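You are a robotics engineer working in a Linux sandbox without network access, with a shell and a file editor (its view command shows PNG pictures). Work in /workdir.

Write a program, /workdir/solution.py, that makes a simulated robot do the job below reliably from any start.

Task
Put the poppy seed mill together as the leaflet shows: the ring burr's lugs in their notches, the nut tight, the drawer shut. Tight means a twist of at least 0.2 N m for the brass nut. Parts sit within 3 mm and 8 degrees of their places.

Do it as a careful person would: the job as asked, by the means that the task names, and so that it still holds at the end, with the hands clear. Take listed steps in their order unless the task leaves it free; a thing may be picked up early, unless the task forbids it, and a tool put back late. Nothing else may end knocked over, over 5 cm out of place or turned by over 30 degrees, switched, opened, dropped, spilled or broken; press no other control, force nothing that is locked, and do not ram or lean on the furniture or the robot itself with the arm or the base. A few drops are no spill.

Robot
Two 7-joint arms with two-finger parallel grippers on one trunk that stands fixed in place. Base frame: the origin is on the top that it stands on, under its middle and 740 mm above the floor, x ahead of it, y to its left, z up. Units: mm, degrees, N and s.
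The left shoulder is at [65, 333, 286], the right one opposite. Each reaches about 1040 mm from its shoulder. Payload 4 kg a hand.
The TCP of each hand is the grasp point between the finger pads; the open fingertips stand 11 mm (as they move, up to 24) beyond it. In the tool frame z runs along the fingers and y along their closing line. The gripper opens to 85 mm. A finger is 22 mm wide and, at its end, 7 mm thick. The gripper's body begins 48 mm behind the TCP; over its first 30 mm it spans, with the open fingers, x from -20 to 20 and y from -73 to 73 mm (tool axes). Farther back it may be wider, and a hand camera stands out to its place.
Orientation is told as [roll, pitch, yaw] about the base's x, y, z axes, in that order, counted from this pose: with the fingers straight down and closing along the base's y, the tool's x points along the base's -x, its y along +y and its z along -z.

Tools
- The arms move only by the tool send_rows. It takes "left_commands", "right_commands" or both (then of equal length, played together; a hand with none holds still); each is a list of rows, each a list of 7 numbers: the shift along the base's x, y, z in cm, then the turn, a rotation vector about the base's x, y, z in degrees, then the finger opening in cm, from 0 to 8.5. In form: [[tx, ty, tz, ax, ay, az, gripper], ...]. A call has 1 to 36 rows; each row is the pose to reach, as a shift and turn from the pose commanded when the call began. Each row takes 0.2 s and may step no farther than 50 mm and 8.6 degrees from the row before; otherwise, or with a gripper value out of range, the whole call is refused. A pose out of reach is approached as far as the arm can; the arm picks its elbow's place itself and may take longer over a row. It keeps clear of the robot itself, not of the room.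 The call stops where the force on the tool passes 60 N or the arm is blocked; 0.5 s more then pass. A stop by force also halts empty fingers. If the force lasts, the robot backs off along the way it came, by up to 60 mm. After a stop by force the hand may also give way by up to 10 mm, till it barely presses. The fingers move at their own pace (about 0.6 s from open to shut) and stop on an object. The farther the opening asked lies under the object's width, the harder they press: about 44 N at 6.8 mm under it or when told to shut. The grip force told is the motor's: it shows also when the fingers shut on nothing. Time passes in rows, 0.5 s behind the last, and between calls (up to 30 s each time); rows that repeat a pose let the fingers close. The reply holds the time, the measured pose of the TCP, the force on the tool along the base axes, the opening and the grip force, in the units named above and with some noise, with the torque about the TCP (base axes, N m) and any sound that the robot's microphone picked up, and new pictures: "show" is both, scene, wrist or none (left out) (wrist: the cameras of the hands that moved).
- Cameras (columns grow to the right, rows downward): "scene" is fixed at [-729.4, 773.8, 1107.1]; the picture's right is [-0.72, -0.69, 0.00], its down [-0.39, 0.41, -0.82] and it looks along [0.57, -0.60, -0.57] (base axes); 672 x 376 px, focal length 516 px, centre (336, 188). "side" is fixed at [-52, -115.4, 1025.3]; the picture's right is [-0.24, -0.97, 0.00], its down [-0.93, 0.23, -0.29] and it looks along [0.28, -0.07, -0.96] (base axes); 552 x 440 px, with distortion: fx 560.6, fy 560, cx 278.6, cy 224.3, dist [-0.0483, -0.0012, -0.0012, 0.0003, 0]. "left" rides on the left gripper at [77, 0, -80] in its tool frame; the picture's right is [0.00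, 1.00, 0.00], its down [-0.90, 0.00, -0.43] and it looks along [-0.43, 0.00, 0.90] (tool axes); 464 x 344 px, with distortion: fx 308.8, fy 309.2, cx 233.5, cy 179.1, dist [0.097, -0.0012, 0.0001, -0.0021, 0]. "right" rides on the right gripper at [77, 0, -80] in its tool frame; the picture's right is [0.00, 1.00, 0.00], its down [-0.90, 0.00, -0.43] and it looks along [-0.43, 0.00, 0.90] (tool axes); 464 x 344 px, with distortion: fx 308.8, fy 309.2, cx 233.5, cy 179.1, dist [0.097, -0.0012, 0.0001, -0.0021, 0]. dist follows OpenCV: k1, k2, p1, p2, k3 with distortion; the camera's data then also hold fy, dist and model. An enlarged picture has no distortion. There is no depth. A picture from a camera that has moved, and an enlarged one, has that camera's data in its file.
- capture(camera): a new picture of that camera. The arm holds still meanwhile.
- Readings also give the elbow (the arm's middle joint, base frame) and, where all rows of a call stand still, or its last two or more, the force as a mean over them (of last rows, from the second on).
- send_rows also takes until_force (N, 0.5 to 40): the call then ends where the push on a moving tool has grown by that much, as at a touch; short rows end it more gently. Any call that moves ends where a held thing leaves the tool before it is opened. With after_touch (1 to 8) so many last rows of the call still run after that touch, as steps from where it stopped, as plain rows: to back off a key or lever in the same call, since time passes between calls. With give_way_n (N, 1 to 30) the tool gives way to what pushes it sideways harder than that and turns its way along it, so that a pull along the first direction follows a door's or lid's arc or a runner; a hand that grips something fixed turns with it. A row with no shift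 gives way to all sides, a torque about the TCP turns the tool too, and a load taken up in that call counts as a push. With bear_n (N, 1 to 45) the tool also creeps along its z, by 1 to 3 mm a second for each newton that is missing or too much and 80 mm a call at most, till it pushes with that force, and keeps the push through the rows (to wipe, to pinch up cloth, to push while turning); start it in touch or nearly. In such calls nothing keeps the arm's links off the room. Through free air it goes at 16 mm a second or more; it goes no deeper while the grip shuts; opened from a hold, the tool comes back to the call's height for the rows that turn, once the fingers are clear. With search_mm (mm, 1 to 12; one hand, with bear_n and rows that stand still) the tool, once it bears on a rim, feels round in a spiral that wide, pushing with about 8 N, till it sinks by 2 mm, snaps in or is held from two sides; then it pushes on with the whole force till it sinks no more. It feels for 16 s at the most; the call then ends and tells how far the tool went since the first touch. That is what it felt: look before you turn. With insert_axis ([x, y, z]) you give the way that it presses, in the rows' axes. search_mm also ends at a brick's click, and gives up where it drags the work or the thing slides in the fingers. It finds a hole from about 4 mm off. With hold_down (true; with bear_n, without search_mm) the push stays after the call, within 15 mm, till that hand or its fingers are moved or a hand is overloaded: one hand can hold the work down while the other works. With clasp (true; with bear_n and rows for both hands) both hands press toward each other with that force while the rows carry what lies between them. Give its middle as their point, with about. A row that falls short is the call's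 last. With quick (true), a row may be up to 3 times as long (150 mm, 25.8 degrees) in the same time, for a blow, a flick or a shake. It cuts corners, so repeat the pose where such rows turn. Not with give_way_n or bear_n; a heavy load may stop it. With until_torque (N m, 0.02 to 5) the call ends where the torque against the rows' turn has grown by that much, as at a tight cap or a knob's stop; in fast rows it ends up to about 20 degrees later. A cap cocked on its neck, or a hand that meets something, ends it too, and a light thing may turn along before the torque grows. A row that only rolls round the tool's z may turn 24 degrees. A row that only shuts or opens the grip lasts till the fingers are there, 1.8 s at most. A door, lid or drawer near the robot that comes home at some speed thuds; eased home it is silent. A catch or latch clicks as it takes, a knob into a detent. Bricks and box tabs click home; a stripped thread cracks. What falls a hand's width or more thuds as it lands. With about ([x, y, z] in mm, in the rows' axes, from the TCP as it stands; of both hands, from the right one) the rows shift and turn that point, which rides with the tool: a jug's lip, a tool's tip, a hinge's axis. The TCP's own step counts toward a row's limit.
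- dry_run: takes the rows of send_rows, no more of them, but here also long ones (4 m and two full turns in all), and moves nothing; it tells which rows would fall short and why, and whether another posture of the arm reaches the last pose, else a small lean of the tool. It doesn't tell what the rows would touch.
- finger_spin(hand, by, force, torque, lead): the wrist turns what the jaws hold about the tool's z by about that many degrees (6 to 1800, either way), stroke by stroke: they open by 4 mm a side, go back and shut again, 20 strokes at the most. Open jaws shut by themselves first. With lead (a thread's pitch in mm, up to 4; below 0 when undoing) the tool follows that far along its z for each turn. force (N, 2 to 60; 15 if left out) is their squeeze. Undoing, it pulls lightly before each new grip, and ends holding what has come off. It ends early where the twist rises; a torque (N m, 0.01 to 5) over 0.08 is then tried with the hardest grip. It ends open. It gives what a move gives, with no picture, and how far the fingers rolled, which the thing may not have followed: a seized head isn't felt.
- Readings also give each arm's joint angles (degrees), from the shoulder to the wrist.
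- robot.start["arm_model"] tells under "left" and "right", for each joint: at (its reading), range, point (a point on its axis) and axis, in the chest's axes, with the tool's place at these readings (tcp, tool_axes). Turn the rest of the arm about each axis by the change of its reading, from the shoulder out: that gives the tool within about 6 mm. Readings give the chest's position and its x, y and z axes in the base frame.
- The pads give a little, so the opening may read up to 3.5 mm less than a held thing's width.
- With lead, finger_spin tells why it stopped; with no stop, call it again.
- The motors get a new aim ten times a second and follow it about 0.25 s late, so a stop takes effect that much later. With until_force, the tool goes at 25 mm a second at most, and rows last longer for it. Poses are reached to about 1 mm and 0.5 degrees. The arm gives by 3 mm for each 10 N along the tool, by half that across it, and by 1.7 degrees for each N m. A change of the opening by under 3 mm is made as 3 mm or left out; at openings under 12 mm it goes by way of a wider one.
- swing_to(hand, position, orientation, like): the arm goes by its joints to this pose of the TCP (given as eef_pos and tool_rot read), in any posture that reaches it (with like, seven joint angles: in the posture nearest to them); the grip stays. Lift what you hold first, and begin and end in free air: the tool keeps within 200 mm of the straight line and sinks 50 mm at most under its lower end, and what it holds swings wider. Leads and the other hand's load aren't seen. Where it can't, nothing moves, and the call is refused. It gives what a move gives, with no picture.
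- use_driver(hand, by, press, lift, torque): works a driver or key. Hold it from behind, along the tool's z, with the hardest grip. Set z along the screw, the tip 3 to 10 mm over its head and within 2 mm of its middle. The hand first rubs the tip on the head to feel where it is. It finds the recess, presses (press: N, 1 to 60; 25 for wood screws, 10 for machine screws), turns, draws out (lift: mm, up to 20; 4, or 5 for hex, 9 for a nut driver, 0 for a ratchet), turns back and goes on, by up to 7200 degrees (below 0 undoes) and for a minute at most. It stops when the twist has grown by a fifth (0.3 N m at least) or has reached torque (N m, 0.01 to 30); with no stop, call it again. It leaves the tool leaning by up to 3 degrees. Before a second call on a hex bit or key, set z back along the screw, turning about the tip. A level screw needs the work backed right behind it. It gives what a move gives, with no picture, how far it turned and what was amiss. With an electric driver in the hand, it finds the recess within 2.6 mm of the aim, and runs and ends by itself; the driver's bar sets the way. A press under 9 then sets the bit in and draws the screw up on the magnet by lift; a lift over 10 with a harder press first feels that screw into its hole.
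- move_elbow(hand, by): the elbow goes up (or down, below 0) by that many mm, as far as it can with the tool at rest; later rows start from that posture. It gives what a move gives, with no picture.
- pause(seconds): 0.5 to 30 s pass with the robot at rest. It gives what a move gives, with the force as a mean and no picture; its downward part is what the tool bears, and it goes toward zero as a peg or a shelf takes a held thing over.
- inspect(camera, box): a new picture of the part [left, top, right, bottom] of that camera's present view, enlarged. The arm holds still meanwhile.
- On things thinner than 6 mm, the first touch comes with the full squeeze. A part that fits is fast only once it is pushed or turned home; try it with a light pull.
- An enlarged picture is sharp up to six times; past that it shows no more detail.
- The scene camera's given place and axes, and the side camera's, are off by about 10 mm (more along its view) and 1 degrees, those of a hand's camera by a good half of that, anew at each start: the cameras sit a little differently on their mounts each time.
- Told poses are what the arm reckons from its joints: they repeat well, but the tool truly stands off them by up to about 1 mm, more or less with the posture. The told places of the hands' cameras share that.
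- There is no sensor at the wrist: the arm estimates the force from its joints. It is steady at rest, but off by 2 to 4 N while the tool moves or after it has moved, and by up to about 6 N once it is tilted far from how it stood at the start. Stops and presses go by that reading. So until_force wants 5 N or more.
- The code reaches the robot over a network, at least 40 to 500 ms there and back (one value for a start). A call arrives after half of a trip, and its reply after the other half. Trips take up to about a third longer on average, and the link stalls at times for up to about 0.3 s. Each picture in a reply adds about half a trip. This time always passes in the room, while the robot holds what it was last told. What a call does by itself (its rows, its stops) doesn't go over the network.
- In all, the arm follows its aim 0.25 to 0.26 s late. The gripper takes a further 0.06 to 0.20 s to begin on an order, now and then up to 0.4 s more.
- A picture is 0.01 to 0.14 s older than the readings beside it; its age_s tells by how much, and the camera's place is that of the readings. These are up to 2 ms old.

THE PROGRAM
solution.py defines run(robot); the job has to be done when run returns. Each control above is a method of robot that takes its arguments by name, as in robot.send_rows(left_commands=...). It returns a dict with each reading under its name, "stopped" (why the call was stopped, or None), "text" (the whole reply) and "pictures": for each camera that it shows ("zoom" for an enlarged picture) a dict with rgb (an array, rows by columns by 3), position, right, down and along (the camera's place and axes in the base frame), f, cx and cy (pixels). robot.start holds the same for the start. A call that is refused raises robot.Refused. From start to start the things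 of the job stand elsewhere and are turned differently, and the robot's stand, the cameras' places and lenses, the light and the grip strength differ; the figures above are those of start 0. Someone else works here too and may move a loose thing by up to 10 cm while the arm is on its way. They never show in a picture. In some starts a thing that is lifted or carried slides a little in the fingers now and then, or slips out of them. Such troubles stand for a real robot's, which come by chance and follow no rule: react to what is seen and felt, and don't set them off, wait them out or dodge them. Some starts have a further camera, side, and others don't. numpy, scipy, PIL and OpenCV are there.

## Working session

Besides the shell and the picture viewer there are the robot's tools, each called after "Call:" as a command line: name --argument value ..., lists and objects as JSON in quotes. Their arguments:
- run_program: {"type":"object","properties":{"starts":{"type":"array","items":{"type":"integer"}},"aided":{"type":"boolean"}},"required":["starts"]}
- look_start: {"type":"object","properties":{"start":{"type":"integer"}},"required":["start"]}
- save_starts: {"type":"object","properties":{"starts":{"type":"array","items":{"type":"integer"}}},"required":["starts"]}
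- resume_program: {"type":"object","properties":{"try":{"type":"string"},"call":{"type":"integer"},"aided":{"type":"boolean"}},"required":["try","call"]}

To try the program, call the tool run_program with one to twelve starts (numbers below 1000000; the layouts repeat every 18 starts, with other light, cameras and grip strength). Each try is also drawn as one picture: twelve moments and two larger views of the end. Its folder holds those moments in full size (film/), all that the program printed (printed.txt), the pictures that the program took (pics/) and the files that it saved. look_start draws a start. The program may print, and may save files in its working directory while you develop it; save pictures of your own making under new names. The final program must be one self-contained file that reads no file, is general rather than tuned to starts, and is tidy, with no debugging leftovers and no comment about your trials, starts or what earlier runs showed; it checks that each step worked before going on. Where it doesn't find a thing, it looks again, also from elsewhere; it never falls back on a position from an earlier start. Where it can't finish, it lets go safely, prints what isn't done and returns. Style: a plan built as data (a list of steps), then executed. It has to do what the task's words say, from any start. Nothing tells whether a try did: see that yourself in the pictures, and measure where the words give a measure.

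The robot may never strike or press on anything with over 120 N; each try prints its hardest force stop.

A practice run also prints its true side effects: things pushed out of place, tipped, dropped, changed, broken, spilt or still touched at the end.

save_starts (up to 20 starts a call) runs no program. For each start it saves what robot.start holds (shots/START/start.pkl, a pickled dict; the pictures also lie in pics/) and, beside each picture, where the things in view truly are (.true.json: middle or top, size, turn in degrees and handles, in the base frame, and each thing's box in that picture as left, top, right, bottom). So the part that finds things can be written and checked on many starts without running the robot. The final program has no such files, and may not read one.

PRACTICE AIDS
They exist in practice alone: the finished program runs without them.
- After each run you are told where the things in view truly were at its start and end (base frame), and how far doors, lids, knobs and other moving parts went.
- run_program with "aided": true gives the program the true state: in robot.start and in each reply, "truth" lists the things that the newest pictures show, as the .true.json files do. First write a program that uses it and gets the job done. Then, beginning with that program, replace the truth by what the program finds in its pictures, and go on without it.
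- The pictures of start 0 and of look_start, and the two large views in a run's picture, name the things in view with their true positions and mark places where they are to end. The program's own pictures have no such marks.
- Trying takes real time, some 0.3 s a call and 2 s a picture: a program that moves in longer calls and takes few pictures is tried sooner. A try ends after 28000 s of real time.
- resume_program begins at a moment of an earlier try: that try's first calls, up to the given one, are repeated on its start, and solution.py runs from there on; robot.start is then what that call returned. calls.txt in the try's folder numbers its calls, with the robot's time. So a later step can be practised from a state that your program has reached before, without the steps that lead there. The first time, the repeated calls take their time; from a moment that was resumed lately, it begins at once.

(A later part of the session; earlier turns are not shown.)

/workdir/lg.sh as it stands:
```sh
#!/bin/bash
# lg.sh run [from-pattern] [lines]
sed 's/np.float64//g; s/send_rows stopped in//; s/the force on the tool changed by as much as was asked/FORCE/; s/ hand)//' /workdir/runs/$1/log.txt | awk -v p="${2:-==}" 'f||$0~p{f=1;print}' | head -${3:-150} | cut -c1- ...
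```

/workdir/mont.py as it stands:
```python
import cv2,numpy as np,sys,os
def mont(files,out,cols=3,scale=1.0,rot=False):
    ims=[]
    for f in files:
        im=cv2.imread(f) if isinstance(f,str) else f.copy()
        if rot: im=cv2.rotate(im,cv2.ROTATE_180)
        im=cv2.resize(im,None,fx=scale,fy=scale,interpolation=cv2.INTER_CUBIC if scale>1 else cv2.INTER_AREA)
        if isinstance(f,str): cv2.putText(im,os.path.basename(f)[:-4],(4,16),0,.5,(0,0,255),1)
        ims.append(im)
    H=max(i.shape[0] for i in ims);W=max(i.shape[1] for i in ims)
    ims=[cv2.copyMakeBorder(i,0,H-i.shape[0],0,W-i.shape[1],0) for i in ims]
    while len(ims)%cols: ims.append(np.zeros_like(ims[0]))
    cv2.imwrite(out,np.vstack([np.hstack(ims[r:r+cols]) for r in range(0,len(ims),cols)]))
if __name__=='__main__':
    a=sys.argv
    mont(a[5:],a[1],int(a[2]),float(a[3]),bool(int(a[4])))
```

```bash
cd /workdir; cat src/g_job.py src/h_work.py src/i_plan.py
```

```text
# ------------------------------------------------------------------------ looking and travelling

PARTS = [DRAWER, FUNNEL, RING, CRANK, CONE, NUT, WASHER]
SURE = 0.7                          # a score above which a sighting needs no second look
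TABLE_STATIONS = [(300, -150), (300, -420), (300, 130), (470, -150), (470, -420), (470, 130),
                  (170, -150), (300, -650), (300, 400)]
MILL_STATIONS = [(-110, 110), (-110, -110), (-260, -130), (-260, 130), (40, -130), (40, 130)]


def facing_robot(mill):
    return mill if mill[0, 0] > 0 else mill @ turn("z", 180)


def has_moved(shape, old, new):
    return (np.linalg.norm(shape.centre(new) - shape.centre(old)) > 9
            or abs(heading(invert(old) @ new)) > 8)


class Lookout:
    """The two arms and what their cameras have seen; one arm works while the other is parked."""

    def __init__(self, robot):
        self.robot, self.bench = robot, Bench()
        self.arms = {side: Arm(robot, side) for side in ("left", "right")}
        self.arm, self.mill_for = None, {}

    @property
    def ready_arms(self):
        """The arms with a calibrated camera (before that, both), the working one first."""
        arms = [arm for arm in self.arms.values() if arm.camera.calibrated] or self.arms.values()
        return sorted(arms, key=lambda arm: arm is not self.arm)

    def park(self, arm):
        self.arm = arm
        self.travel(shift(*PARKING[arm.side]) @ turn("z", 180) @ FINGERS_DOWN)

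    def use(self, arm):
        for other in self.arms.values():
            if other is not arm and self.arm in (other, None):
                self.park(other)
        self.arm, self.bench.mill = arm, self.mill_for.get(arm.side, self.bench.mill)

    def travel(self, goal, load=np.zeros((0, 4))):
        """Go to a pose in free air, over the top of everything; the load is given as spheres."""
        arm = self.arm
        if arm.pose[2, 3] < TRANSIT - 10:
            arm.reach(raised(arm.pose))
        (end,), (margin,) = arm.chain.inverse(raised(goal)[None])
        if margin < 0:
            raise Setback(f"the {arm.side} arm cannot reach that far")
        middle = (arm.joints + end) / 2
        spheres = np.vstack([hand_spheres(arm.width), load])
        bodies = self.bench.obstacles(arm) + [(shift(), [rod(2000, -10, 130)])]

        def room(via):
            path = np.vstack([np.linspace(arm.joints, via, 16), np.linspace(via, end, 16)])
            return min(clearance(bodies, arm.chain.forward(path[2:-2])[0], spheres).min(), 20)

        vias = [middle + [0, -back, 0, bend, 0, back - bend, 0]
                for back, bend in ((0, 0), (10, 0), (0, -15), (20, 0), (10, -20), (30, 10), (25, -20))]
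        via = max(vias, key=room)
        if via is not vias[0]:
            arm.swing(via)
        arm.swing(end)
        if goal[2, 3] < TRANSIT - 1:
            arm.reach(goal)

    def go_to_look(self, arm, poses):
        """Take the arm to the first of the poses that suits it; tells whether there was one."""
        poses = np.array(poses)
        gaps = clearance(self.bench.obstacles(arm), poses, hand_spheres(arm.width))
        margins = np.minimum(postures(arm, poses)[1], postures(arm, raised(poses))[1])
        for pose in poses[(gaps > 20) & (margins > 10) & ((poses @ arm.camera.on_tool)[:, 2, 2] < -0.55)]:
            with suppress(self.robot.Refused):
                self.use(arm)
                self.travel(pose)
                return True
        return False

    def overviews(self, stations, height=520):
        """Wide views straight down on the table, from those of the stations that an arm reaches."""
        for x, y in stations:
            for arm in self.ready_arms:
                if self.go_to_look(arm, [arm.eye_on(np.array([x, y, 0.0]), height, 25, bearing=bearing)
                                         for bearing in (0, 45, -45, 90, -90, 135, -135, 180)]):
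                    yield arm.look_round()
                    break

    def find_mill(self):
        best = None
        for view in self.overviews(TABLE_STATIONS):
            best = max(filter(None, [best, detect(view, MILL)]), key=lambda item: item[1], default=None)
            if best and best[1] > 0.6:
                break
        if not best:
            raise Setback("the mill is not in sight")
        self.bench.mill = facing_robot(best[0])

    def calibrate(self, arm):
        """Look at the bare mill from all round, to learn where the camera and the mill truly are."""
        target, sightings = MILL.centre(self.bench.mill), []
        for spin, distance in ((-145, 220), (-75, 380), (0, 220), (75, 380), (145, 220)):
            if self.go_to_look(arm, [arm.eye_on(target, far, slant, share * spin)
                                     for share in (1, 0.7, 0.5) for far in (distance, 290)
                                     for slant in (18, 5, 30, 42, -10)]):
                view = arm.look(target, 105)
                found = detect(view, MILL)
                if found:
                    sightings.append((view, facing_robot(found[0])))
        if len(sightings) >= 4:
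            mill, error = calibrate(sightings, self.bench.mill, 1.0 if self.mill_for else 10.0)
            if error < 0.45:
                arm.camera.calibrated = True
                self.mill_for[arm.side] = self.bench.mill = mill

    def calibrate_cameras(self):
        for arm in sorted(self.arms.values(),
                          key=lambda arm: np.linalg.norm(arm.chain.points[0] - self.bench.mill[:3, 3])):
            self.calibrate(arm)
        if not self.mill_for:
            raise Setback("the views of the mill do not agree")

    def search(self, shapes, stations):
        """Look for parts on the table from station after station; gives the views taken."""
        scores, views = dict.fromkeys(shapes, 0.5), []
        for view in self.overviews(stations):
            views.append(view)
            for shape in shapes:
                found = scores[shape] < SURE and detect(view, shape, self.bench.things(shape))
                if found and found[1] > scores[shape]:
                    self.bench.loose[shape], scores[shape] = found
            if min(scores.values()) >= SURE:
                break
        return views

    def stations_round_mill(self):
        spots = carry(self.bench.mill, np.c_[MILL_STATIONS, np.zeros(len(MILL_STATIONS))])
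        return [(max(x, 150), y) for x, y, _ in spots]

    def survey(self):
        views = self.search(PARTS, self.stations_round_mill())
        self.bench.mark_work_area()
        foot = leaflet_foot(views, self.bench.mill)
        if foot is not None:
            self.bench.easel = foot

    def find_again(self, shape):
        """Search for a part that is not where it was thought to be, beginning below the hand."""
        self.search([shape], [self.arm.pose[:2, 3], *self.stations_round_mill(), *TABLE_STATIONS])
        if shape not in self.bench.loose:
            raise DeadEnd(f"the {shape.name} is not in sight")

    def sight(self, shape):
        """Measure a loose part from close by, and make sure that nothing round it has been moved."""
        loose, expected = self.bench.loose, self.bench.loose[shape]
        wide, changed = self.arm.look(shape.centre(expected), 400), []
        for other, old in loose.items():
            near = np.linalg.norm(other.centre(old) - shape.centre(expected)) < 200 + other.size
            found = near and detect(wide, other, self.bench.things(other))
            if found and found[1] > SURE and has_moved(other, old, other.turned_like(found[0], old)):
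                loose[other] = found[0]
                changed.append(other.name)
        if changed:
            raise Setback(f"the {' and the '.join(changed)} stood elsewhere")
        found = detect(self.arm.look(shape.centre(expected), shape.size + 22), shape, self.bench.things(shape))
        if not found:
            del loose[shape]
            raise Setback(f"the {shape.name} is gone from its place")
        loose[shape] = shape.turned_like(found[0], expected)
        if has_moved(shape, expected, loose[shape]):
            raise Setback(f"the {shape.name} stood elsewhere")

    def sight_mill(self, view, in_front=()):
        """The mill's pose as this view has it, which takes out the arm's own error here."""
        mill = self.bench.mill
        found, score = refine(view, MILL, mill, [1.5, 1.5, 0.5, 0, 0, 0.3], (1.5, 1.0, 0.7, 0.5),
                              others=[*self.bench.things(MILL), *in_front])
        return found if score > 0.35 else mill

    def sight_on_mill(self, part):
        """How far back from its seat a part stands on the mill, and its pose; None if not there."""
        target = carry(self.bench.mill @ part.seat, np.array([part.landmark]))[0]
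        for arm in self.ready_arms:
            if self.go_to_look(arm, [arm.eye_on(target, 240, slant, spin) for spin, slant in (
                    (140, 12), (-140, 12), (90, 25), (-90, 25), (120, 0), (-120, 0), (0, 50), (0, -5))]):
                break
        view = self.arm.look(target, 80)
        seat = self.sight_mill(view, [(self.bench.mill @ part.seat, part.shape.solids)]) @ part.seat
        way = self.bench.mill[:3, :3] @ part.way
        pose, score = find_along(view, part.shape, [moved(seat, -way * back) for back in
                                                    np.arange(-1, part.mouth + 3, 1.5)], self.bench.things())
        return ((seat - pose)[:3, 3] @ way, pose) if score > 0.5 else None


# ------------------------------------------------------------------------------ handling the parts

TOUCH = 8.0                         # the push at which a guarded move stops
SEATED = 2.5                        # how near to its seat a part has to be seen
TRIALS = [(0, 0, 0), (0, 0, 0), (1, 0, 1.5), (-1, 0, -1.5), (0, 1, 0), (0, -1, 0), (2, 0, -2.5), (-2, 0, 2.5)]
NUT_GRIP_Z, NUT_WIDTH = CRANK_TOP + 3.5, 26.0
STROKE, TWIST, FINAL_TWIST = 240, 0.3, 0.4


@dataclass
class Load:
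    """A part in the fingers."""
    shape: Shape
    grasped: np.ndarray             # its pose in the tool's frame when it was grasped
    pose: np.ndarray                # the same as last seen
    width: float

    @property
    def sphere(self):
        return np.array([[*self.shape.centre(self.pose), self.shape.size]])


class Job(Lookout):
    """Takes the parts from the table and fits them."""

    def __init__(self, robot):
        super().__init__(robot)
        self.load, self.failed_grasps, self.last_grasp = None, [], None

    def check_grip(self):
        if self.arm.width < self.load.width - 2.5:
            name, self.load = self.load.shape.name, None
            raise Setback(f"the {name} slipped out of the fingers")

    def feel_to(self, pose, pace=5.0):
        """Move the load toward a pose of the tool until it touches; gives what is left of the way."""
        self.arm.go(pose, pace, until_force=TOUCH)
        self.check_grip()
        return (pose - self.arm.pose)[:3, 3]

    def take(self, shape, transfer, way_out=30 * UP):
        """Grasp a part and draw it clear of where it stands."""
        arm, grip = transfer.arm, transfer.grip
        self.use(arm)
        arm.grip(grip.opening)
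        self.failed_grasps.append(self.bench.loose[shape] @ transfer.spin @ grip.tool)
        self.travel(self.failed_grasps[-1] @ shift(z=-HOVER))
        if self.bench.loose[shape][2, 3] < 3:
            self.sight(shape)
        pose = self.bench.loose[shape] @ transfer.spin
        tool = pose @ grip.tool
        arm.settle(tool @ shift(z=-42))
        arm.go(tool, 5, until_force=TOUCH)
        if np.linalg.norm((tool - arm.pose)[:3, 3]) > 3.5:
            arm.go(tool @ shift(z=-HOVER))
            raise Setback(f"the fingers did not get round the {shape.name}")
        arm.grip(0)
        if not max(grip.width - 4, 1.5) < arm.width < grip.width + 3.5:
            self.let_go(grip.opening)
            raise Setback(f"the fingers shut on something else than the {shape.name}")
        del self.bench.loose[shape]
        pose, _ = refine(arm.look(shape.centre(pose), shape.size + 10), shape, pose,
                         [2, 2, 0.2, 0, 0, 3 if shape.period else 0], others=self.bench.things())
        self.load = Load(shape, invert(arm.pose) @ pose, invert(arm.pose) @ pose, arm.width)
        self.failed_grasps.pop()
        arm.move(way_out, pace=6)
        self.check_grip()

    def sight_load(self):
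        """Measure the part in the fingers. One view cannot tell a long slide well enough."""
        arm, load = self.arm, self.load
        grasped, pads = arm.pose @ load.grasped, arm.pose @ shift(z=fingertips(arm.width) - 6)
        view = arm.look(load.shape.centre(grasped), load.shape.size + 12)
        pose, score = follow_slide(view, load.shape, grasped, pads, self.bench.things())
        if score < 0.55 or np.linalg.norm((pose @ invert(grasped) @ pads - pads)[:3, 3]) > 2.2:
            raise Setback(f"the {load.shape.name} has slid in the fingers")
        load.pose = invert(arm.pose) @ pose

    def let_go(self, opening):
        self.load = None
        self.arm.grip(max(opening, 14))
        self.arm.reach(self.arm.pose @ shift(z=-35))

    def set_down(self, goals):
        """Stand the load on the table, at the handiest of the goal poses."""
        arm, load = self.arm, self.load
        tools = goals @ invert(load.pose)
        costs, _ = path_costs(self.bench, arm, load.shape, place_paths(tools, -UP, 0, 45), load.width + 10, 14)
        best = costs.argmin()
        self.travel(moved(tools[best], 60 * UP), load.sphere)
        self.feel_to(moved(tools[best], -4 * UP))
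        self.bench.loose[load.shape] = goals[best]
        self.let_go(load.width + 10)

    def make_handy(self, part, earlier=()):
        """Move a part that would be awkward to fit from where it lies, once the earlier ones are in."""
        if part.shape not in self.bench.loose or self.bench.loose[part.shape][2, 3] > 3:
            return
        later = self.bench.with_fitted(earlier)
        direct = plan_fitting(later, self.ready_arms, part, self.failed_grasps)
        if direct and direct.cost < AWKWARD:
            return
        transfer = plan_setting_down(self.bench, later, self.ready_arms, part, self.failed_grasps)
        if transfer and (not direct or transfer.cost < direct.cost - 1):
            self.take(part.shape, transfer)
            self.set_down(transfer.goal[None])

    def insert(self, part, seat):
        """Bring the load to where it is let go; `seat` is its pose in the mill's frame."""
        arm, load, mill = self.arm, self.load, self.bench.mill
        way = mill[:3, :3] @ part.way

        def tool(back, trial=(0, 0, 0)):
            aside = turn("z", heading(arm.pose @ FINGERS_DOWN))[:3, :2] @ trial[:2]
            return moved(mill @ seat @ turn("z", trial[2]) @ invert(load.pose), aside - way * back)

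        def sight():
            self.sight_load()
            view = arm.look(carry(mill, np.array([part.focus]))[0], 75)
            return self.sight_mill(view, [(arm.pose @ load.pose, load.shape.solids)])

        self.travel(raised(tool(part.entry)), load.sphere)
        self.sight_load()
        self.feel_to(tool(part.entry))
        try:
            arm.settle(tool(part.entry))
            for trial in TRIALS:
                self.feel_to(tool(part.mouth, trial))
                mill = sight()
                arm.settle(tool(part.mouth, trial))
                press = 3.0 if part.release == part.rest else 0.0
                if self.feel_to(tool(part.release - press, trial), 3) @ way - press < (2.5 if press else 1.3):
                    return
            raise Setback(f"the {load.shape.name} does not go in")
        except Setback:
            if self.load:
                arm.move(way * ((tool(part.entry) - arm.pose)[:3, 3] @ way), pace=8)
            raise

    def check_seat(self, part):
        """Note whether a part is on its seat, is stuck short of it or is not on the mill at all."""
        found = self.sight_on_mill(part)
        if found and found[0] < part.rest + SEATED:
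            self.bench.fitted[part.shape] = part.seat
        elif found:
            self.bench.loose[part.shape] = found[1]

    def fit(self, part):
        shape, bench = part.shape, self.bench
        if shape not in bench.loose:
            self.check_seat(part)
            if shape in bench.fitted:
                return
        if shape not in bench.loose:
            self.find_again(shape)
        self.make_handy(part)
        transfer = plan_fitting(bench, self.ready_arms, part, self.failed_grasps)
        if not transfer:
            del bench.loose[shape]
            raise Setback(f"there is no room to grasp the {shape.name}")
        seat, way_out = invert(bench.mill) @ transfer.goal, 30 * UP
        if bench.loose[shape][2, 3] > 3:
            way = bench.mill[:3, :3] @ part.way
            way_out = -way * (part.entry - (transfer.goal - bench.loose[shape])[:3, 3] @ way)
        self.take(shape, transfer, way_out)
        self.insert(part, seat)
        self.let_go(self.load.width + 9)
        self.check_seat(part)
        if shape not in bench.fitted:
            raise Setback(f"the {shape.name} is not on its seat")

    def roll(self, degrees, step, **options):
        """Turn the hand about the upright; gives why it was stopped and how far it turned."""
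        before, count = self.arm.joints[6], int(np.ceil(abs(degrees) / step))
        stopped = self.arm.send(np.outer(np.arange(1, count + 1) / count, [0, 0, 0, 0, 0, degrees]), **options)
        return stopped, abs(self.arm.joints[6] - before)

    def tighten(self, part):
        """Screw the nut down stroke by stroke, until the twist rises."""
        grips = []
        for arm in self.ready_arms:
            mill = self.mill_for[arm.side]
            tools = np.array([mill @ shift(z=NUT_GRIP_Z + fingertips(NUT_WIDTH)) @ turn("z", yaw) @ FINGERS_DOWN
                              for yaw in range(0, 360, 10)])
            joints, margins = postures(arm, tools)
            best = np.abs(joints[:, 6] * arm.chain.roll_sense + STROKE / 2).argmin()
            grips.append((min(margins[best], 30), arm, tools[best]))
        _, arm, tool = max(grips, key=lambda item: item[0])
        self.use(arm)
        arm.grip(NUT_WIDTH + 10)
        self.travel(moved(tool, 45 * UP))
        arm.go(tool, 5, until_force=TOUCH)
        turned = 0
        for _ in range(14):
            arm.settle(tool)
            arm.grip(0)
            stopped, stroke = self.roll(-STROKE, 8, until_torque=TWIST)
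            turned += stroke
            arm.grip(NUT_WIDTH + 10)
            self.roll(stroke + 6, 20)
            if stopped:
                arm.settle(tool)
                arm.grip(0)
                stopped, stroke = self.roll(-60, 6, until_torque=FINAL_TWIST)
                arm.grip(NUT_WIDTH + 10)
                if stopped:
                    break
                self.roll(stroke + 6, 20)
        self.let_go(NUT_WIDTH + 10)
        found = self.sight_on_mill(part)
        if not found or found[0] > SEATED:
            raise Setback("the nut is not down")

    def recover(self):
        """Put down what is held, and get the hand clear."""
        if self.load and self.arm.width > self.load.width - 2.5:
            shape = self.load.shape
            self.set_down(np.array([spot @ turn("z", yaw) @ shift(-shape.middle[0])
                                    for spot in free_spots(self.bench, self.ready_arms, shape)
                                    for yaw in range(0, 360, 30)]))
        self.load = None
        if self.arm:
            self.arm.go(raised(self.arm.pose))
            self.arm.grip(WIDE_OPEN)

    def carry_out(self, step):
        """Do a step, trying again after a setback; tells whether it got done."""
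        for _ in range(step.tries):
            try:
                step.action(self, *step.arguments)
                return True
            except (Setback, self.robot.Refused) as setback:
                print(f"{step.what}: {setback}")
                with suppress(Setback, self.robot.Refused):
                    self.recover()
                if isinstance(setback, DeadEnd):
                    break
        return False


# -------------------------------------------------------------------------------------- the plan

def on_shaft(shape, z, yaw, grips, close_fit, release, rest=0.0):
    """A part that goes down the shaft to the height z; its close fit begins at `close_fit`."""
    return Part(shape, shift(z=z) @ turn("z", yaw), grips, SHAFT_TIP + 10 - z, close_fit + 4 - z, release, rest,
                landmark=shape.middle, focus=(0, 0, 85))


WASHER_PART = on_shaft(WASHER, DECK, 0, pinches(23, 1.5), SHOULDER, 29)
CONE_PART = on_shaft(CONE, DECK + 8, 0, pinches(38, 1.5), SHOULDER, 22)
RING_PART = on_shaft(RING, DECK, 90, pinches(57, 26, range(0, 180, 15)), HOUSING_TOP, 6)
FUNNEL_PART = on_shaft(FUNNEL, DECK + 24, 0, wall_pinches(), DECK + 36, 0)
CRANK_PART = on_shaft(CRANK, SHOULDER, -90,
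                      pinches(22, 2, (0, 180)) + pinches(22, 2, (-30, 30, 150, 210), cost=1.5), HEX_TOP, 0)
NUT_PART = on_shaft(NUT, CRANK_TOP, 0, pinches(NUT_WIDTH, 2), SHAFT_TIP, 6, 6)
DRAWER_PART = Part(DRAWER, shift(OPENING_X, 0, SILL + 2.5), knob_pinches(), DRAWER_LENGTH + 14,
                   DRAWER_LENGTH + 5, 0, way=(1, 0, 0), carrying_grips=pinches(59, 15, (0, 180), 30),
                   landmark=(0, 0, 40), focus=(OPENING_X, 0, 40))
ORDER = [WASHER_PART, CONE_PART, RING_PART, FUNNEL_PART, CRANK_PART, NUT_PART, DRAWER_PART]


@dataclass
class Step:
    what: str
    action: Callable
    arguments: tuple = ()
    tries: int = 8


PLAN = [
    Step("find the mill", Job.find_mill, tries=2),
    Step("calibrate the hand cameras", Job.calibrate_cameras, tries=2),
    Step("find the parts", Job.survey, tries=2),
    Step("make sure the crank can be got at later", Job.make_handy, (CRANK_PART, ORDER[:4])),
    Step("make sure the nut can be got at later", Job.make_handy, (NUT_PART, ORDER[:5])),
    Step("put the thrust washer on the shaft", Job.fit, (WASHER_PART,)),
    Step("put the cone burr on the shaft", Job.fit, (CONE_PART,)),
    Step("set the ring burr's lugs in their notches", Job.fit, (RING_PART,)),
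    Step("set the funnel on the ring burr", Job.fit, (FUNNEL_PART,)),
    Step("put the crank on the shaft's hexagon", Job.fit, (CRANK_PART,)),
    Step("put the nut on the thread", Job.fit, (NUT_PART,)),
    Step("screw the nut tight", Job.tighten, (NUT_PART,), tries=3),
    Step("slide the drawer in and shut it", Job.fit, (DRAWER_PART,)),
]


def run(robot):
    job = Job(robot)
    for index, step in enumerate(PLAN):
        if not job.carry_out(step):
            print("Not done: " + "; ".join(undone.what for undone in PLAN[index:]) + ".")
            break
    else:
        print("The mill is put together.")
    if job.arm:
        with suppress(Setback, robot.Refused):
            job.park(job.arm)
```

```bash
cd /workdir; cat trace.py; cat fits.py; cat dev_util.py; ls runs | tail -12; ./lg.sh 027_start109 "== slide" 90
```

```text
# ---- dev tracing (never part of the final program)
import itertools, time as _time, traceback
_log = []
def LOG(*a):
    _log.append(' '.join(str(x) for x in a)); open('log.txt', 'w').write('\n'.join(_log) + '\n')
class Tap:
    def __init__(s, robot):
        s._r = robot; s.start = robot.start; s.Refused = robot.Refused; s.last = robot.start; s.n = 0; s.truth = {}
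    def __getattr__(s, name):
        def call(**kw):
            rep = getattr(s._r, name)(**kw); s.n += 1
            t = rep.get('truth')
            for x in (t['things'] if isinstance(t, dict) else t or []): s.truth[x['name']] = x
            if 'time_s' in rep and 'left_eef_pos' in rep:
                s.last = rep
                ex = [l for l in rep['text'].split('\n') if not l.split(':')[0].startswith(('left_', 'right_', 'chest', 'time', 'truth')) and 'joints allow' not in l]
                if ex: LOG('    #%d' % s.n, name, ' | '.join(ex).replace('; the commanded pose now lies on the row\'s line, as far along as the tool got', '')[:300])
            return rep
        return call
G = {}
def _wrap(owner, name, after=None, before=None):
    f = owner[name] if isinstance(owner, dict) else getattr(owner, name)
    def g(*a, **k):
        b = before(*a, **k) if before else None
        r = f(*a, **k)
        if after: after(r, b, *a, **k)
        return r
    if isinstance(owner, dict): owner[name] = g
    else: setattr(owner, name, g)
def rel(a, b): return np.round(pv(invert(a) @ b), 1).tolist()
def at(): return '#%d t%.0f' % (G['tap'].n, G['tap'].last['time_s'])
_n = itertools.count()
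def _kept(v, b, arm, *a, **k):
    v.tag = '%03d_%s' % (next(_n), arm.side[0]); G['view'] = v.tag
    ok, jpg = cv2.imencode('.png', np.clip(v.rgb, 0, 255).astype(np.uint8))
    pickle.dump(dict(png=jpg, focal=v.focal, centre=v.centre, told=v.told, error=v.camera.error.copy(), cal=v.camera.calibrated, tool=v.fingers[0][0], width=arm.width, call=G['tap'].n), open('v' + v.tag + '.pkl', 'wb'))
def _pack(others):
    names = {id(s.solids): s.name for s in PARTS + [MILL]}
    return [(p, names[id(s)]) for p, s in others]
_calls = []
def _record(fn, view, shape, args, others, result):
    _calls.append(dict(fn=fn, view=view.tag, shape=shape.name, args=args, others=_pack(others), result=result)); pickle.dump(_calls, open('fits.pkl', 'wb'))
def install():
    g = globals()
    _wrap(Arm, 'look', _kept); _wrap(Arm, 'look_round', _kept)
    def det(r, b, view, shape, others=(), **k):
        _record('detect', view, shape, (), others, r)
        LOG('  detect', view.tag, shape.name, r and (np.round(pv(r[0]), 1)[[0, 1, 2, 5]].tolist(), round(r[1], 2)))
    _wrap(g, 'detect', det)
    _wrap(g, 'calibrate', lambda r, b, s, *a: LOG('calibrate', len(s), pv(r[0]), s[0][0].camera.error, round(r[1], 3)))
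    _wrap(g, 'leaflet_foot', lambda r, b, *a: LOG('easel', r is not None and pv(r)))
    def fs(r, b, view, shape, pose, pads, others):
        _record('follow_slide', view, shape, (pose, pads), others, r)
        LOG('  slide', view.tag, shape.name, np.round(pv(invert(pads) @ r[0] @ invert(pose) @ pads), 1).tolist(), round(r[1], 2), 'w', G['job'].arm.width)
    _wrap(g, 'follow_slide', fs)
    def fa(r, b, view, shape, poses, others):
        _record('find_along', view, shape, (poses,), others, r)
        LOG('  along', view.tag, shape.name, np.round(pv(invert(G['job'].bench.mill) @ r[0]), 1).tolist(), round(r[1], 2))
    _wrap(g, 'find_along', fa)
    _wrap(Job, 'sight_mill', lambda r, b, job, view, *a: LOG('  mill', view.tag, rel(job.bench.mill, r)))
    _wrap(Job, 'take', lambda r, b, job, shape, t, *a: LOG('  taken', at(), 'w', job.arm.width, G['tap'].last[job.arm.side + '_finger_force'], 'in hand', rel(invert(t.grip.tool), job.load.pose)),
          lambda job, shape, t, *a: LOG('take', at(), shape.name, t.arm.side, 'cost %.1f lean %.0f' % (t.cost, 180 - lean(t.grip.tool))))
    def ft(r, b, job, pose, *a):
        LOG('  feel', at(), 'left', r.round(1).tolist(), 'part', np.round(pv(invert(job.bench.mill) @ job.arm.pose @ job.load.pose), 1).tolist(), 'F', job.arm.force.tolist())
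    _wrap(Job, 'feel_to', ft)
    _wrap(Job, 'roll', lambda r, b, job, deg, *a, **k: deg < 0 and LOG('  roll', at(), round(r[1]), bool(r[0]), 'T', G['tap'].last[job.arm.side + '_wrist_torque'], 'F', job.arm.force.tolist(), 'w', job.arm.width, job.arm.pose[:3, 3].round(1).tolist(), 'J', job.arm.joints[[2, 6]].tolist()))
    _wrap(Job, 'set_down', lambda r, b, job, goals: LOG('set down', at(), len(goals)))
    def step_start(job, step):
        G['job'] = job; LOG('==', at(), step.what, 'cpu %.0f' % _time.process_time())
        b = job.bench; name = lambda d: {s.name: p for s, p in d.items()}
        pickle.dump(dict(call=G['tap'].n, mill=b.mill, easel=b.easel, loose=name(b.loose), fitted=name(b.fitted), work_area=b.work_area, mill_for=job.mill_for, arm=job.arm and job.arm.side,
                         cams={h: (a.camera.error, a.camera.calibrated, a.opening) for h, a in job.arms.items()}, start=G['start']), open('state%02d.pkl' % PLAN0.index(step), 'wb'))
    _wrap(Job, 'carry_out', None, step_start)
    g['print'] = lambda *a: (LOG('!!', at(), *a), __import__('builtins').print(at(), *a))
PLAN0 = list(PLAN)
_run = run
RESUME = None
def run(robot):
    tap = G['tap'] = Tap(robot); install()
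    if RESUME:
        st = pickle.load(open('/workdir/runs/%s/state%02d.pkl' % RESUME, 'rb')); tap.start = st['start']; tap.n = st['call']
        init = Job.__init__; shapes = {s.name: s for s in PARTS}
        def restore(job, rb):
            init(job, rb); now = rb.pause(seconds=.5); b = job.bench
            b.mill, b.easel, b.work_area, job.mill_for = st['mill'], st['easel'], st['work_area'], st['mill_for']
            b.loose = {shapes[n]: p for n, p in st['loose'].items()}; b.fitted = {shapes[n]: p for n, p in st['fitted'].items()}
            for h, a in job.arms.items(): a.read(now); a.camera.error, a.camera.calibrated, a.opening = st['cams'][h]
            job.arm = job.arms[st['arm']]
        Job.__init__ = restore; del PLAN[:RESUME[1]]
    s = tap.start
    G['start'] = {**{k: v for k, v in s.items() if k not in ('pictures', 'truth')}, 'pictures': {h: {**s['pictures'][h], 'rgb': np.zeros(s['pictures'][h]['rgb'].shape, np.uint8)} for h in ('left', 'right')}}
    try: _run(tap)
    except Exception: LOG(traceback.format_exc()); raise
    LOG('end', at(), 'cpu %.0f' % _time.process_time())
"""fits.py run cols scale tag[:fn] ...  -> v/a.png with the recorded fits drawn"""
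import sys; sys.path.insert(0,'/workdir')
from dev import *
from mont import mont
SH={s.name:s for s in PARTS+[MILL]}
def calls(run): return pickle.load(open(f'/workdir/runs/{run}/fits.pkl','rb'))
def vw(run,tag):
    import glob
    return load(glob.glob(f'/workdir/runs/{run}/v{tag[:3]}_*.pkl')[0])
def oth(c): return [(p,SH[n].solids) for p,n in c['others']]
def draw(v,items,label=''):
    im=np.clip(v.rgb,0,255).astype(np.uint8)[:,:,::-1].copy(); k=2 if im.shape[1]<600 else 1
    im=cv2.resize(im,None,fx=k,fy=k,interpolation=cv2.INTER_CUBIC)
    for sh,pose,others in items:
        e=visible_edges(v,sh,pose,others)
        for u,w in v.project(carry(pose,e[:,:3])): cv2.circle(im,(int((u+.5)*k*16-8),int((w+.5)*k*16-8)),28,(0,0,255),-1,cv2.LINE_AA,4)
    cv2.putText(im,label,(5,30),0,1,(255,0,255),2); return im
if __name__=='__main__':
    ims=[]; run=sys.argv[1]
    for t in sys.argv[4:]:
        if ':' in t: run,t=t.split(':')
        C=calls(run); v=vw(run,t)
        ims.append(draw(v,[(SH[c['shape']],c['result'][0],oth(c)) for c in C if c['view'][:3]==t and c['result']],t))
    mont(ims,'v/a.png',int(sys.argv[2]),float(sys.argv[3]))


# ---- dev helpers
import pickle, json
np.set_printoptions(precision=2, suppress=True, linewidth=200)
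def overlay(view, items, name, others=()):
    im = cv2.resize(np.clip(view.rgb, 0, 255).astype(np.uint8)[:, :, ::-1], None, fx=2, fy=2, interpolation=cv2.INTER_CUBIC) if view.rgb.shape[1] < 600 else np.clip(view.rgb, 0, 255).astype(np.uint8)[:, :, ::-1].copy()
    k = 2 if view.rgb.shape[1] < 600 else 1
    for shape, pose in items:
        e = visible_edges(view, shape, pose, others)
        for u, v in view.project(carry(pose, e[:, :3])):
            cv2.circle(im, (int((u + .5) * k * 16 - 8), int((v + .5) * k * 16 - 8)), 20, (0, 0, 255), -1, cv2.LINE_AA, 4)
    cv2.imwrite(name + '.jpg', im, [cv2.IMWRITE_JPEG_QUALITY, 90])
def keep(view, name):
    pickle.dump(dict(rgb=np.clip(view.rgb, 0, 255).astype(np.uint8), focal=view.focal, centre=view.centre, told=view.told, error=view.camera.error.copy(), cal=view.camera.calibrated, tool=view.fingers[0][0], width=2 * abs(view.fingers[0][1][3].offsets[4])), open(name + '.pkl', 'wb'))
def load(name):
    d = pickle.load(open(name, 'rb')); v = View.__new__(View)
    v.rgb = (d['rgb'] if 'rgb' in d else cv2.imdecode(d['png'], 1)).astype(np.float32); v.focal = d['focal']; v.centre = d['centre']; v.told = d['told']; v.camera = Camera(None, d['error'], d['cal']); v.fingers = [(d['tool'], finger_solids(d['width']))]
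    return v
def pv(p):
    return np.r_[p[:3, 3], Rotation.from_matrix(p[:3, :3]).as_euler('xyz', degrees=True)].round(2).tolist()
class Spy:
    """wraps robot: remembers last reply, logs stops and sounds"""
    def __init__(s, robot, first=None):
        s._r = robot; s.start = dict(robot.start); s.Refused = robot.Refused; s.last = robot.start; s.n = 0; s.truth = {}
        if first and 'left' not in s.start.get('pictures', {}):
            s.start = pickle.load(open(first, 'rb'))
        s._t(robot.start)
    def _t(s, rep):
        t = rep.get('truth')
        if t:
            for x in (t['things'] if isinstance(t, dict) else t): s.truth[x['name']] = x
    def __getattr__(s, name):
        def call(**kw):
            rep = getattr(s._r, name)(**kw); s.n += 1; s._t(rep)
            if 'time_s' in rep:
                s.last = rep
                ex = [l for l in rep['text'].split('\n') if not l.split(':')[0].startswith(('left_', 'right_', 'chest', 'time', 'truth')) and 'joints allow' not in l]
                if ex: print('    #%d' % s.n, name, ' | '.join(ex)[:400])
            return rep
        return call
    def st(s, h, tag=''):
        r = s.last
        print(tag, '#%d' % s.n, r['time_s'], r[h + '_eef_pos'], r[h + '_tool_rot'], 'F', r[h + '_contact_force'], 'T', r[h + '_wrist_torque'], 'w', r[h + '_grip_width'], r[h + '_finger_force'])
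def tool_at(p, yaw, tilt=0): return moved(turn('z', yaw) @ turn('y', tilt) @ FINGERS_DOWN, p)
def resume(robot, s):
    now = robot.start
    robot = Spy(robot, f'/workdir/shots/{s}/start.pkl')
    L, R = Arm(robot, 'left'), Arm(robot, 'right')
    if 'left_eef_pos' not in now: now = robot.pause(seconds=.5)
    for a in (L, R): a.read(now); a.opening = 0 if now[a.side + '_finger_force'] > 5 else min(85, a.width)
    return robot, L, R
022_start4
022_start5
022_start8
022_start9
023_start7
024_start7
025_start7
026_start7
027_start109
027_start113
027_start114
027_start117
```

```bash
cd /workdir; ./lg.sh 027_start109 "slide the drawer" 110; ls runs/027_start109 | head -30
```

```text
== #353 t834 slide the drawer in and shut it cpu 76
take #353 t834 seed drawer left cost 0.9 lean 21
  detect 061_l seed drawer ([233.2, -24.6, 0.0, 67.4], (0.74))
  detect 062_l seed drawer ([233.3, -24.9, 0.0, 67.5], (0.74))
  taken #367 t872 w 18.1 42.5 in hand [-0.1, 0.5, 0.2, 0.2, -0.0, 0.1]
  slide 064_l seed drawer [0.5, -0.1, -0.0, 0.0, 1.1, -0.1] 0.91 w 18.1
  feel #372 t888 left [0.3, -0.1, -0.1] part [-152.1, -0.1, 10.8, -0.1, -0.4, -0.2] F [-0.3, -0.1, -2.0]
  feel #376 t893 left [-0.3, -0.5, 0.3] part [-142.6, 0.5, 10.2, 0.2, -0.1, -0.3] F [-0.4, 0.3, -2.3]
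  slide 065_l seed drawer [0.3, -0.0, -0.0, 0.0, 0.6, -0.0] 0.92 w 18.1
  mill 066_l [0.0, 0.0, 0.0, 0.0, 0.0, 0.0]
    #382  row 4 (left: FORCE
  feel #382 t900 left [94.0, 0.7, 0.5] part [-141.0, -0.3, 10.0, 0.1, -0.1, -0.2] F [-0.4, 0.6, -2.5]
  feel #383 t901 left [0.4, -0.5, -0.6] part [-143.4, 0.4, 11.1, 0.1, -0.1, -0.2] F [0.9, 0.6, -2.9]
  slide 067_l seed drawer [0.4, 0.2, -0.0, 0.0, 0.1, -0.3] 0.92 w 18.1
  mill 068_l [0.0, 0.0, 0.0, 0.0, 0.0, 0.0]
    #387  row 4 (left: FORCE
  feel #387 t905 left [93.9, 0.9, 0.7] part [-141.0, -0.7, 9.8, -0.3, 0.1, 0.0] F [-0.1, 0.4, -1.6]
  feel #388 t906 left [-0.1, -0.1, -0.0] part [-143.7, 0.4, 10.8, 0.2, -0.4, 1.8] F [1.6, 0.8, -1.9]
  slide 069_l seed drawer [-0.0, -0.0, -0.0, 0.1, -0.2, -0.3] 0.92 w 18.1
  mill 070_l [0.0, 0.0, 0.0, 0.0, 0.0, 0.0]
    #394  row 4 (left: FORCE
  feel #394 t912 left [93.6, 0.6, -0.4] part [-141.8, -0.2, 10.7, -0.2, 0.4, 1.6] F [-0.2, 1.4, -1.6]
  feel #395 t913 left [0.5, -0.5, -0.3] part [-142.3, 0.5, 10.9, -0.1, -0.2, -1.5] F [0.5, 0.1, -1.4]
  slide 071_l seed drawer [0.0, 0.4, 0.0, 0.0, -0.8, -0.2] 0.92 w 18.1
  mill 072_l [0.0, 0.0, 0.0, 0.0, 0.0, 0.0]
    #401  row 4 (left: FORCE
  feel #401 t920 left [94.9, 0.5, -0.0] part [-140.7, -0.1, 10.7, 0.1, -0.3, -1.6] F [-0.1, -0.6, -1.4]
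  feel #402 t921 left [0.5, -0.7, 0.3] part [-143.7, -0.1, 10.1, 0.2, 0.2, 0.2] F [0.8, -0.7, -2.1]
  slide 073_l seed drawer [0.5, -0.6, 0.0, 0.1, -0.9, -0.5] 0.87 w 17.7
  mill 074_l [0.0, 0.0, 0.0, 0.0, 0.0, 0.0]
    #408  row 5 (left: FORCE
  feel #408 t927 left [93.0, 1.0, -0.4] part [-140.3, -1.9, 10.6, -0.3, 0.5, -0.4] F [0.4, -0.4, -1.6]
  feel #409 t928 left [-0.1, -0.2, -0.0] part [-142.6, 1.3, 10.8, 0.0, -0.5, 0.1] F [0.6, -0.8, -2.0]
  slide 075_l seed drawer [0.2, -0.4, -0.0, 0.1, -1.9, -0.6] 0.88 w 17.7
  mill 076_l [0.0, 0.0, 0.0, 0.0, 0.0, 0.0]
    #415  row 4 (left: FORCE
  feel #415 t935 left [93.4, 0.4, -0.1] part [-140.5, 0.9, 10.5, 0.1, 0.3, -0.5] F [-0.1, -1.0, -1.8]
  feel #416 t936 left [0.3, 0.1, -0.1] part [-145.0, 0.0, 10.9, -0.2, -0.5, -2.2] F [0.6, -0.3, -2.0]
  slide 077_l seed drawer [0.3, -0.1, 0.0, 0.1, -2.5, -0.8] 0.9 w 17.7
  mill 078_l [0.0, 0.0, 0.0, 0.0, 0.0, 0.0]
    #422  row 5 (left: FORCE
  feel #422 t942 left [91.0, 1.1, -0.0] part [-140.0, -0.4, 10.6, 0.2, -0.1, -2.4] F [-0.2, -0.4, -1.1]
  feel #423 t944 left [1.0, -1.3, 0.2] part [-142.1, 1.1, 10.2, -0.1, 0.2, 2.5] F [-0.8, -0.6, -1.8]
  slide 079_l seed drawer [0.5, -0.5, 0.0, 0.0, 1.0, -0.3] 0.58 w 17.7
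  mill 080_l [0.0, 0.0, 0.0, 0.0, 0.0, 0.0]
    #429  row 4 (left: FORCE
  feel #429 t950 left [96.2, 0.2, -0.8] part [-141.3, 0.1, 11.2, -0.3, 0.1, 2.3] F [-2.1, -0.4, -1.1]
!! #430 t951 slide the drawer in and shut it: the seed drawer does not go in
    #434  row 13 (left: FORCE
  feel #434 t962 left [0.8, 0.5, -3.5] part [-211.4, 75.2, -0.4, 0.3, -0.1, 30.1] F [0.1, -0.3, 0.3]
set down #436 t965 48
take #438 t969 seed drawer left cost 0.1 lean 21
  detect 081_l seed drawer ([208.0, -70.1, 0.0, 32.7], (0.75))
  detect 082_l seed drawer ([207.9, -70.0, 0.0, 32.7], (0.75))
  taken #450 t990 w 18.1 41.7 in hand [0.1, 0.5, 0.4, 0.3, 0.0, -0.0]
  slide 084_l seed drawer [0.5, 0.5, -0.0, 0.0, 1.4, -0.1] 0.91 w 18.1
  feel #454 t1005 left [0.4, -0.3, -0.1] part [-152.4, 0.4, 10.6, 0.3, -0.0, -0.1] F [0.1, 0.7, -2.1]
  feel #458 t1009 left [-0.2, 0.1, 0.1] part [-142.7, -0.2, 10.4, -0.0, -0.1, 0.0] F [-0.6, 0.5, -1.0]
  slide 085_l seed drawer [0.2, 0.6, 0.0, 0.0, 0.8, -0.1] 0.91 w 18.1
  mill 086_l [0.0, 0.0, 0.0, 0.0, 0.0, 0.0]
    #464  row 4 (left: FORCE
  feel #464 t1016 left [94.0, 0.4, -0.3] part [-141.1, -0.1, 10.7, -0.2, 0.2, -0.1] F [-0.7, 0.7, -1.4]
  feel #465 t1017 left [-0.6, -0.1, -0.0] part [-142.3, 0.2, 10.6, 0.2, -0.2, -0.0] F [-0.7, 0.8, -1.8]
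  slide 087_l seed drawer [-0.1, 0.4, 0.0, 0.0, -0.1, -0.2] 0.92 w 18.1
  mill 088_l [0.0, 0.0, 0.0, 0.0, 0.0, 0.0]
    #471  row 4 (left: FORCE
  feel #471 t1023 left [94.6, 0.1, -0.3] part [-141.5, 0.2, 10.9, -0.2, -0.2, 0.1] F [-1.8, 1.3, -1.2]
  feel #472 t1024 left [-0.7, -0.6, 0.2] part [-143.4, 0.7, 10.2, 0.1, 0.2, 1.6] F [-0.8, 1.2, -1.4]
  slide 089_l seed drawer [0.0, 0.2, 0.0, 0.0, -0.6, -0.2] 0.91 w 18.1
  mill 090_l [0.0, 0.0, 0.0, 0.0, 0.0, 0.0]
    #478  row 4 (left: FORCE
  feel #478 t1030 left [94.1, 0.1, 0.6] part [-142.0, 0.3, 9.9, -0.1, -0.0, 1.5] F [-1.4, -0.2, -0.4]
  feel #479 t1032 left [0.2, -0.4, -0.1] part [-142.3, 0.4, 10.6, -0.0, 0.1, -1.4] F [-0.1, -0.5, -0.3]
  slide 091_l seed drawer [-0.2, 0.8, 0.0, 0.0, -1.0, -0.2] 0.93 w 18.1
  mill 092_l [0.0, 0.0, 0.0, 0.0, 0.0, 0.0]
    #484  row 4 (left: FORCE
  feel #484 t1037 left [94.6, 0.8, -0.3] part [-140.9, -0.6, 10.5, 0.0, 0.4, -2.0] F [-0.4, -1.3, -0.8]
  feel #485 t1038 left [-0.2, -0.1, 0.1] part [-142.5, -0.7, 10.7, -0.0, -0.6, 0.4] F [0.2, -1.5, -1.4]
  slide 093_l seed drawer [0.8, -0.3, -0.0, 0.0, 1.9, -0.3] 0.65 w 18.1
  mill 094_l [0.0, 0.0, 0.0, 0.0, 0.0, 0.0]
    #491  row 4 (left: FORCE
  feel #491 t1045 left [93.7, 0.7, 0.3] part [-140.5, -1.4, 10.4, -0.2, -0.4, -0.1] F [-1.4, -0.4, -1.2]
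  feel #492 t1046 left [-0.5, -0.4, -0.3] part [-142.5, 1.4, 10.8, 0.1, -0.0, -0.2] F [0.1, -0.3, -1.7]
  slide 095_l seed drawer [-0.1, -0.4, -0.0, 0.1, 0.4, -0.7] 0.85 w 18.1
  mill 096_l [0.0, 0.0, 0.0, 0.0, 0.0, 0.0]
    #498  row 4 (left: FORCE
  feel #498 t1052 left [94.5, 1.0, -0.8] part [-141.6, 0.4, 11.2, 0.0, 0.1, -0.2] F [-1.0, -0.5, -0.9]
  feel #499 t1053 left [-0.1, -0.4, 1.0] part [-145.0, 0.7, 9.4, 0.1, 0.1, -2.2] F [0.3, -1.0, -1.0]
  slide 097_l seed drawer [0.2, -0.5, -0.0, 0.1, 0.4, -0.7] 0.83 w 18.1
  mill 098_l [0.0, 0.0, 0.0, 0.0, 0.0, 0.0]
    #505  row 5 (left: FORCE
  feel #505 t1060 left [91.0, 1.1, -0.7] part [-140.0, -0.5, 11.1, 0.1, 0.1, -2.6] F [-0.6, -0.4, -1.2]
  feel #506 t1061 left [1.3, -0.2, 0.5] part [-142.1, 0.1, 10.1, 0.0, -0.3, 2.5] F [-1.5, -0.5, -0.7]
  slide 099_l seed drawer [0.3, 0.5, -0.0, 0.0, -1.3, -0.0] 0.47 w 17.7
!! #508 t1063 slide the drawer in and shut it: the seed drawer has slid in the fingers
    #512  row 13 (left: FORCE
  feel #512 t1074 left [-0.2, 0.3, -3.9] part [-210.3, 75.0, -0.1, -0.1, -0.1, 29.8] F [0.8, 0.2, 0.2]
set down #514 t1077 48
take #516 t1081 seed drawer left cost 0.1 lean 21
  detect 100_l seed drawer ([208.6, -70.4, 0.0, 32.6], (0.74))
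  detect 101_l seed drawer ([208.5, -70.3, 0.0, 32.5], (0.75))
  taken #528 t1102 w 18.1 41.5 in hand [0.3, 0.4, 0.0, 0.1, -0.1, -0.5]
  slide 103_l seed drawer [0.2, 0.4, 0.0, 0.0, 0.5, -0.1] 0.92 w 18.1
  feel #532 t1116 left [0.3, 0.1, 0.7] part [-152.3, 0.2, 9.8, 0.5, 0.0, 0.0] F [-0.6, 0.3, -1.2]
  feel #536 t1121 left [0.4, 0.2, 0.2] part [-143.4, -0.2, 10.4, 0.0, -0.1, 0.1] F [-0.4, -0.4, -2.3]
  slide 104_l seed drawer [0.2, 0.0, -0.0, 0.0, 0.4, -0.2] 0.92 w 18.1
  mill 105_l [0.0, 0.0, 0.0, 0.0, 0.0, 0.0]
  feel #542 t1133 left [3.0, -0.2, 0.9] part [-50.0, 0.3, 9.6, 0.1, -0.0, 0.1] F [-5.0, -0.8, -0.1]
  mill 106_l [0.2, -0.1, 0.1, 0.0, 0.0, -0.1]
  along 106_l seed drawer [-50.3, 0.6, 8.9, -0.0, -0.9, -0.3] 0.0
calls.txt
film
film.png
fits.pkl
log.txt
pics
printed.txt
solution.py
state00.pkl
state01.pkl
state02.pkl
state03.pkl
state04.pkl
state05.pkl
state06.pkl
state07.pkl
state08.pkl
state09.pkl
state10.pkl
state11.pkl
state12.pkl
v000_l.pkl
v001_r.pkl
v002_r.pkl
v003_r.pkl
v004_r.pkl
v005_r.pkl
v006_l.pkl
v007_l.pkl
v008_l.pkl
```

```bash
cd /workdir; python3 fits.py 027_start109 2 0.8 065 066 104 105 106 107
```

```text
(no output)
```

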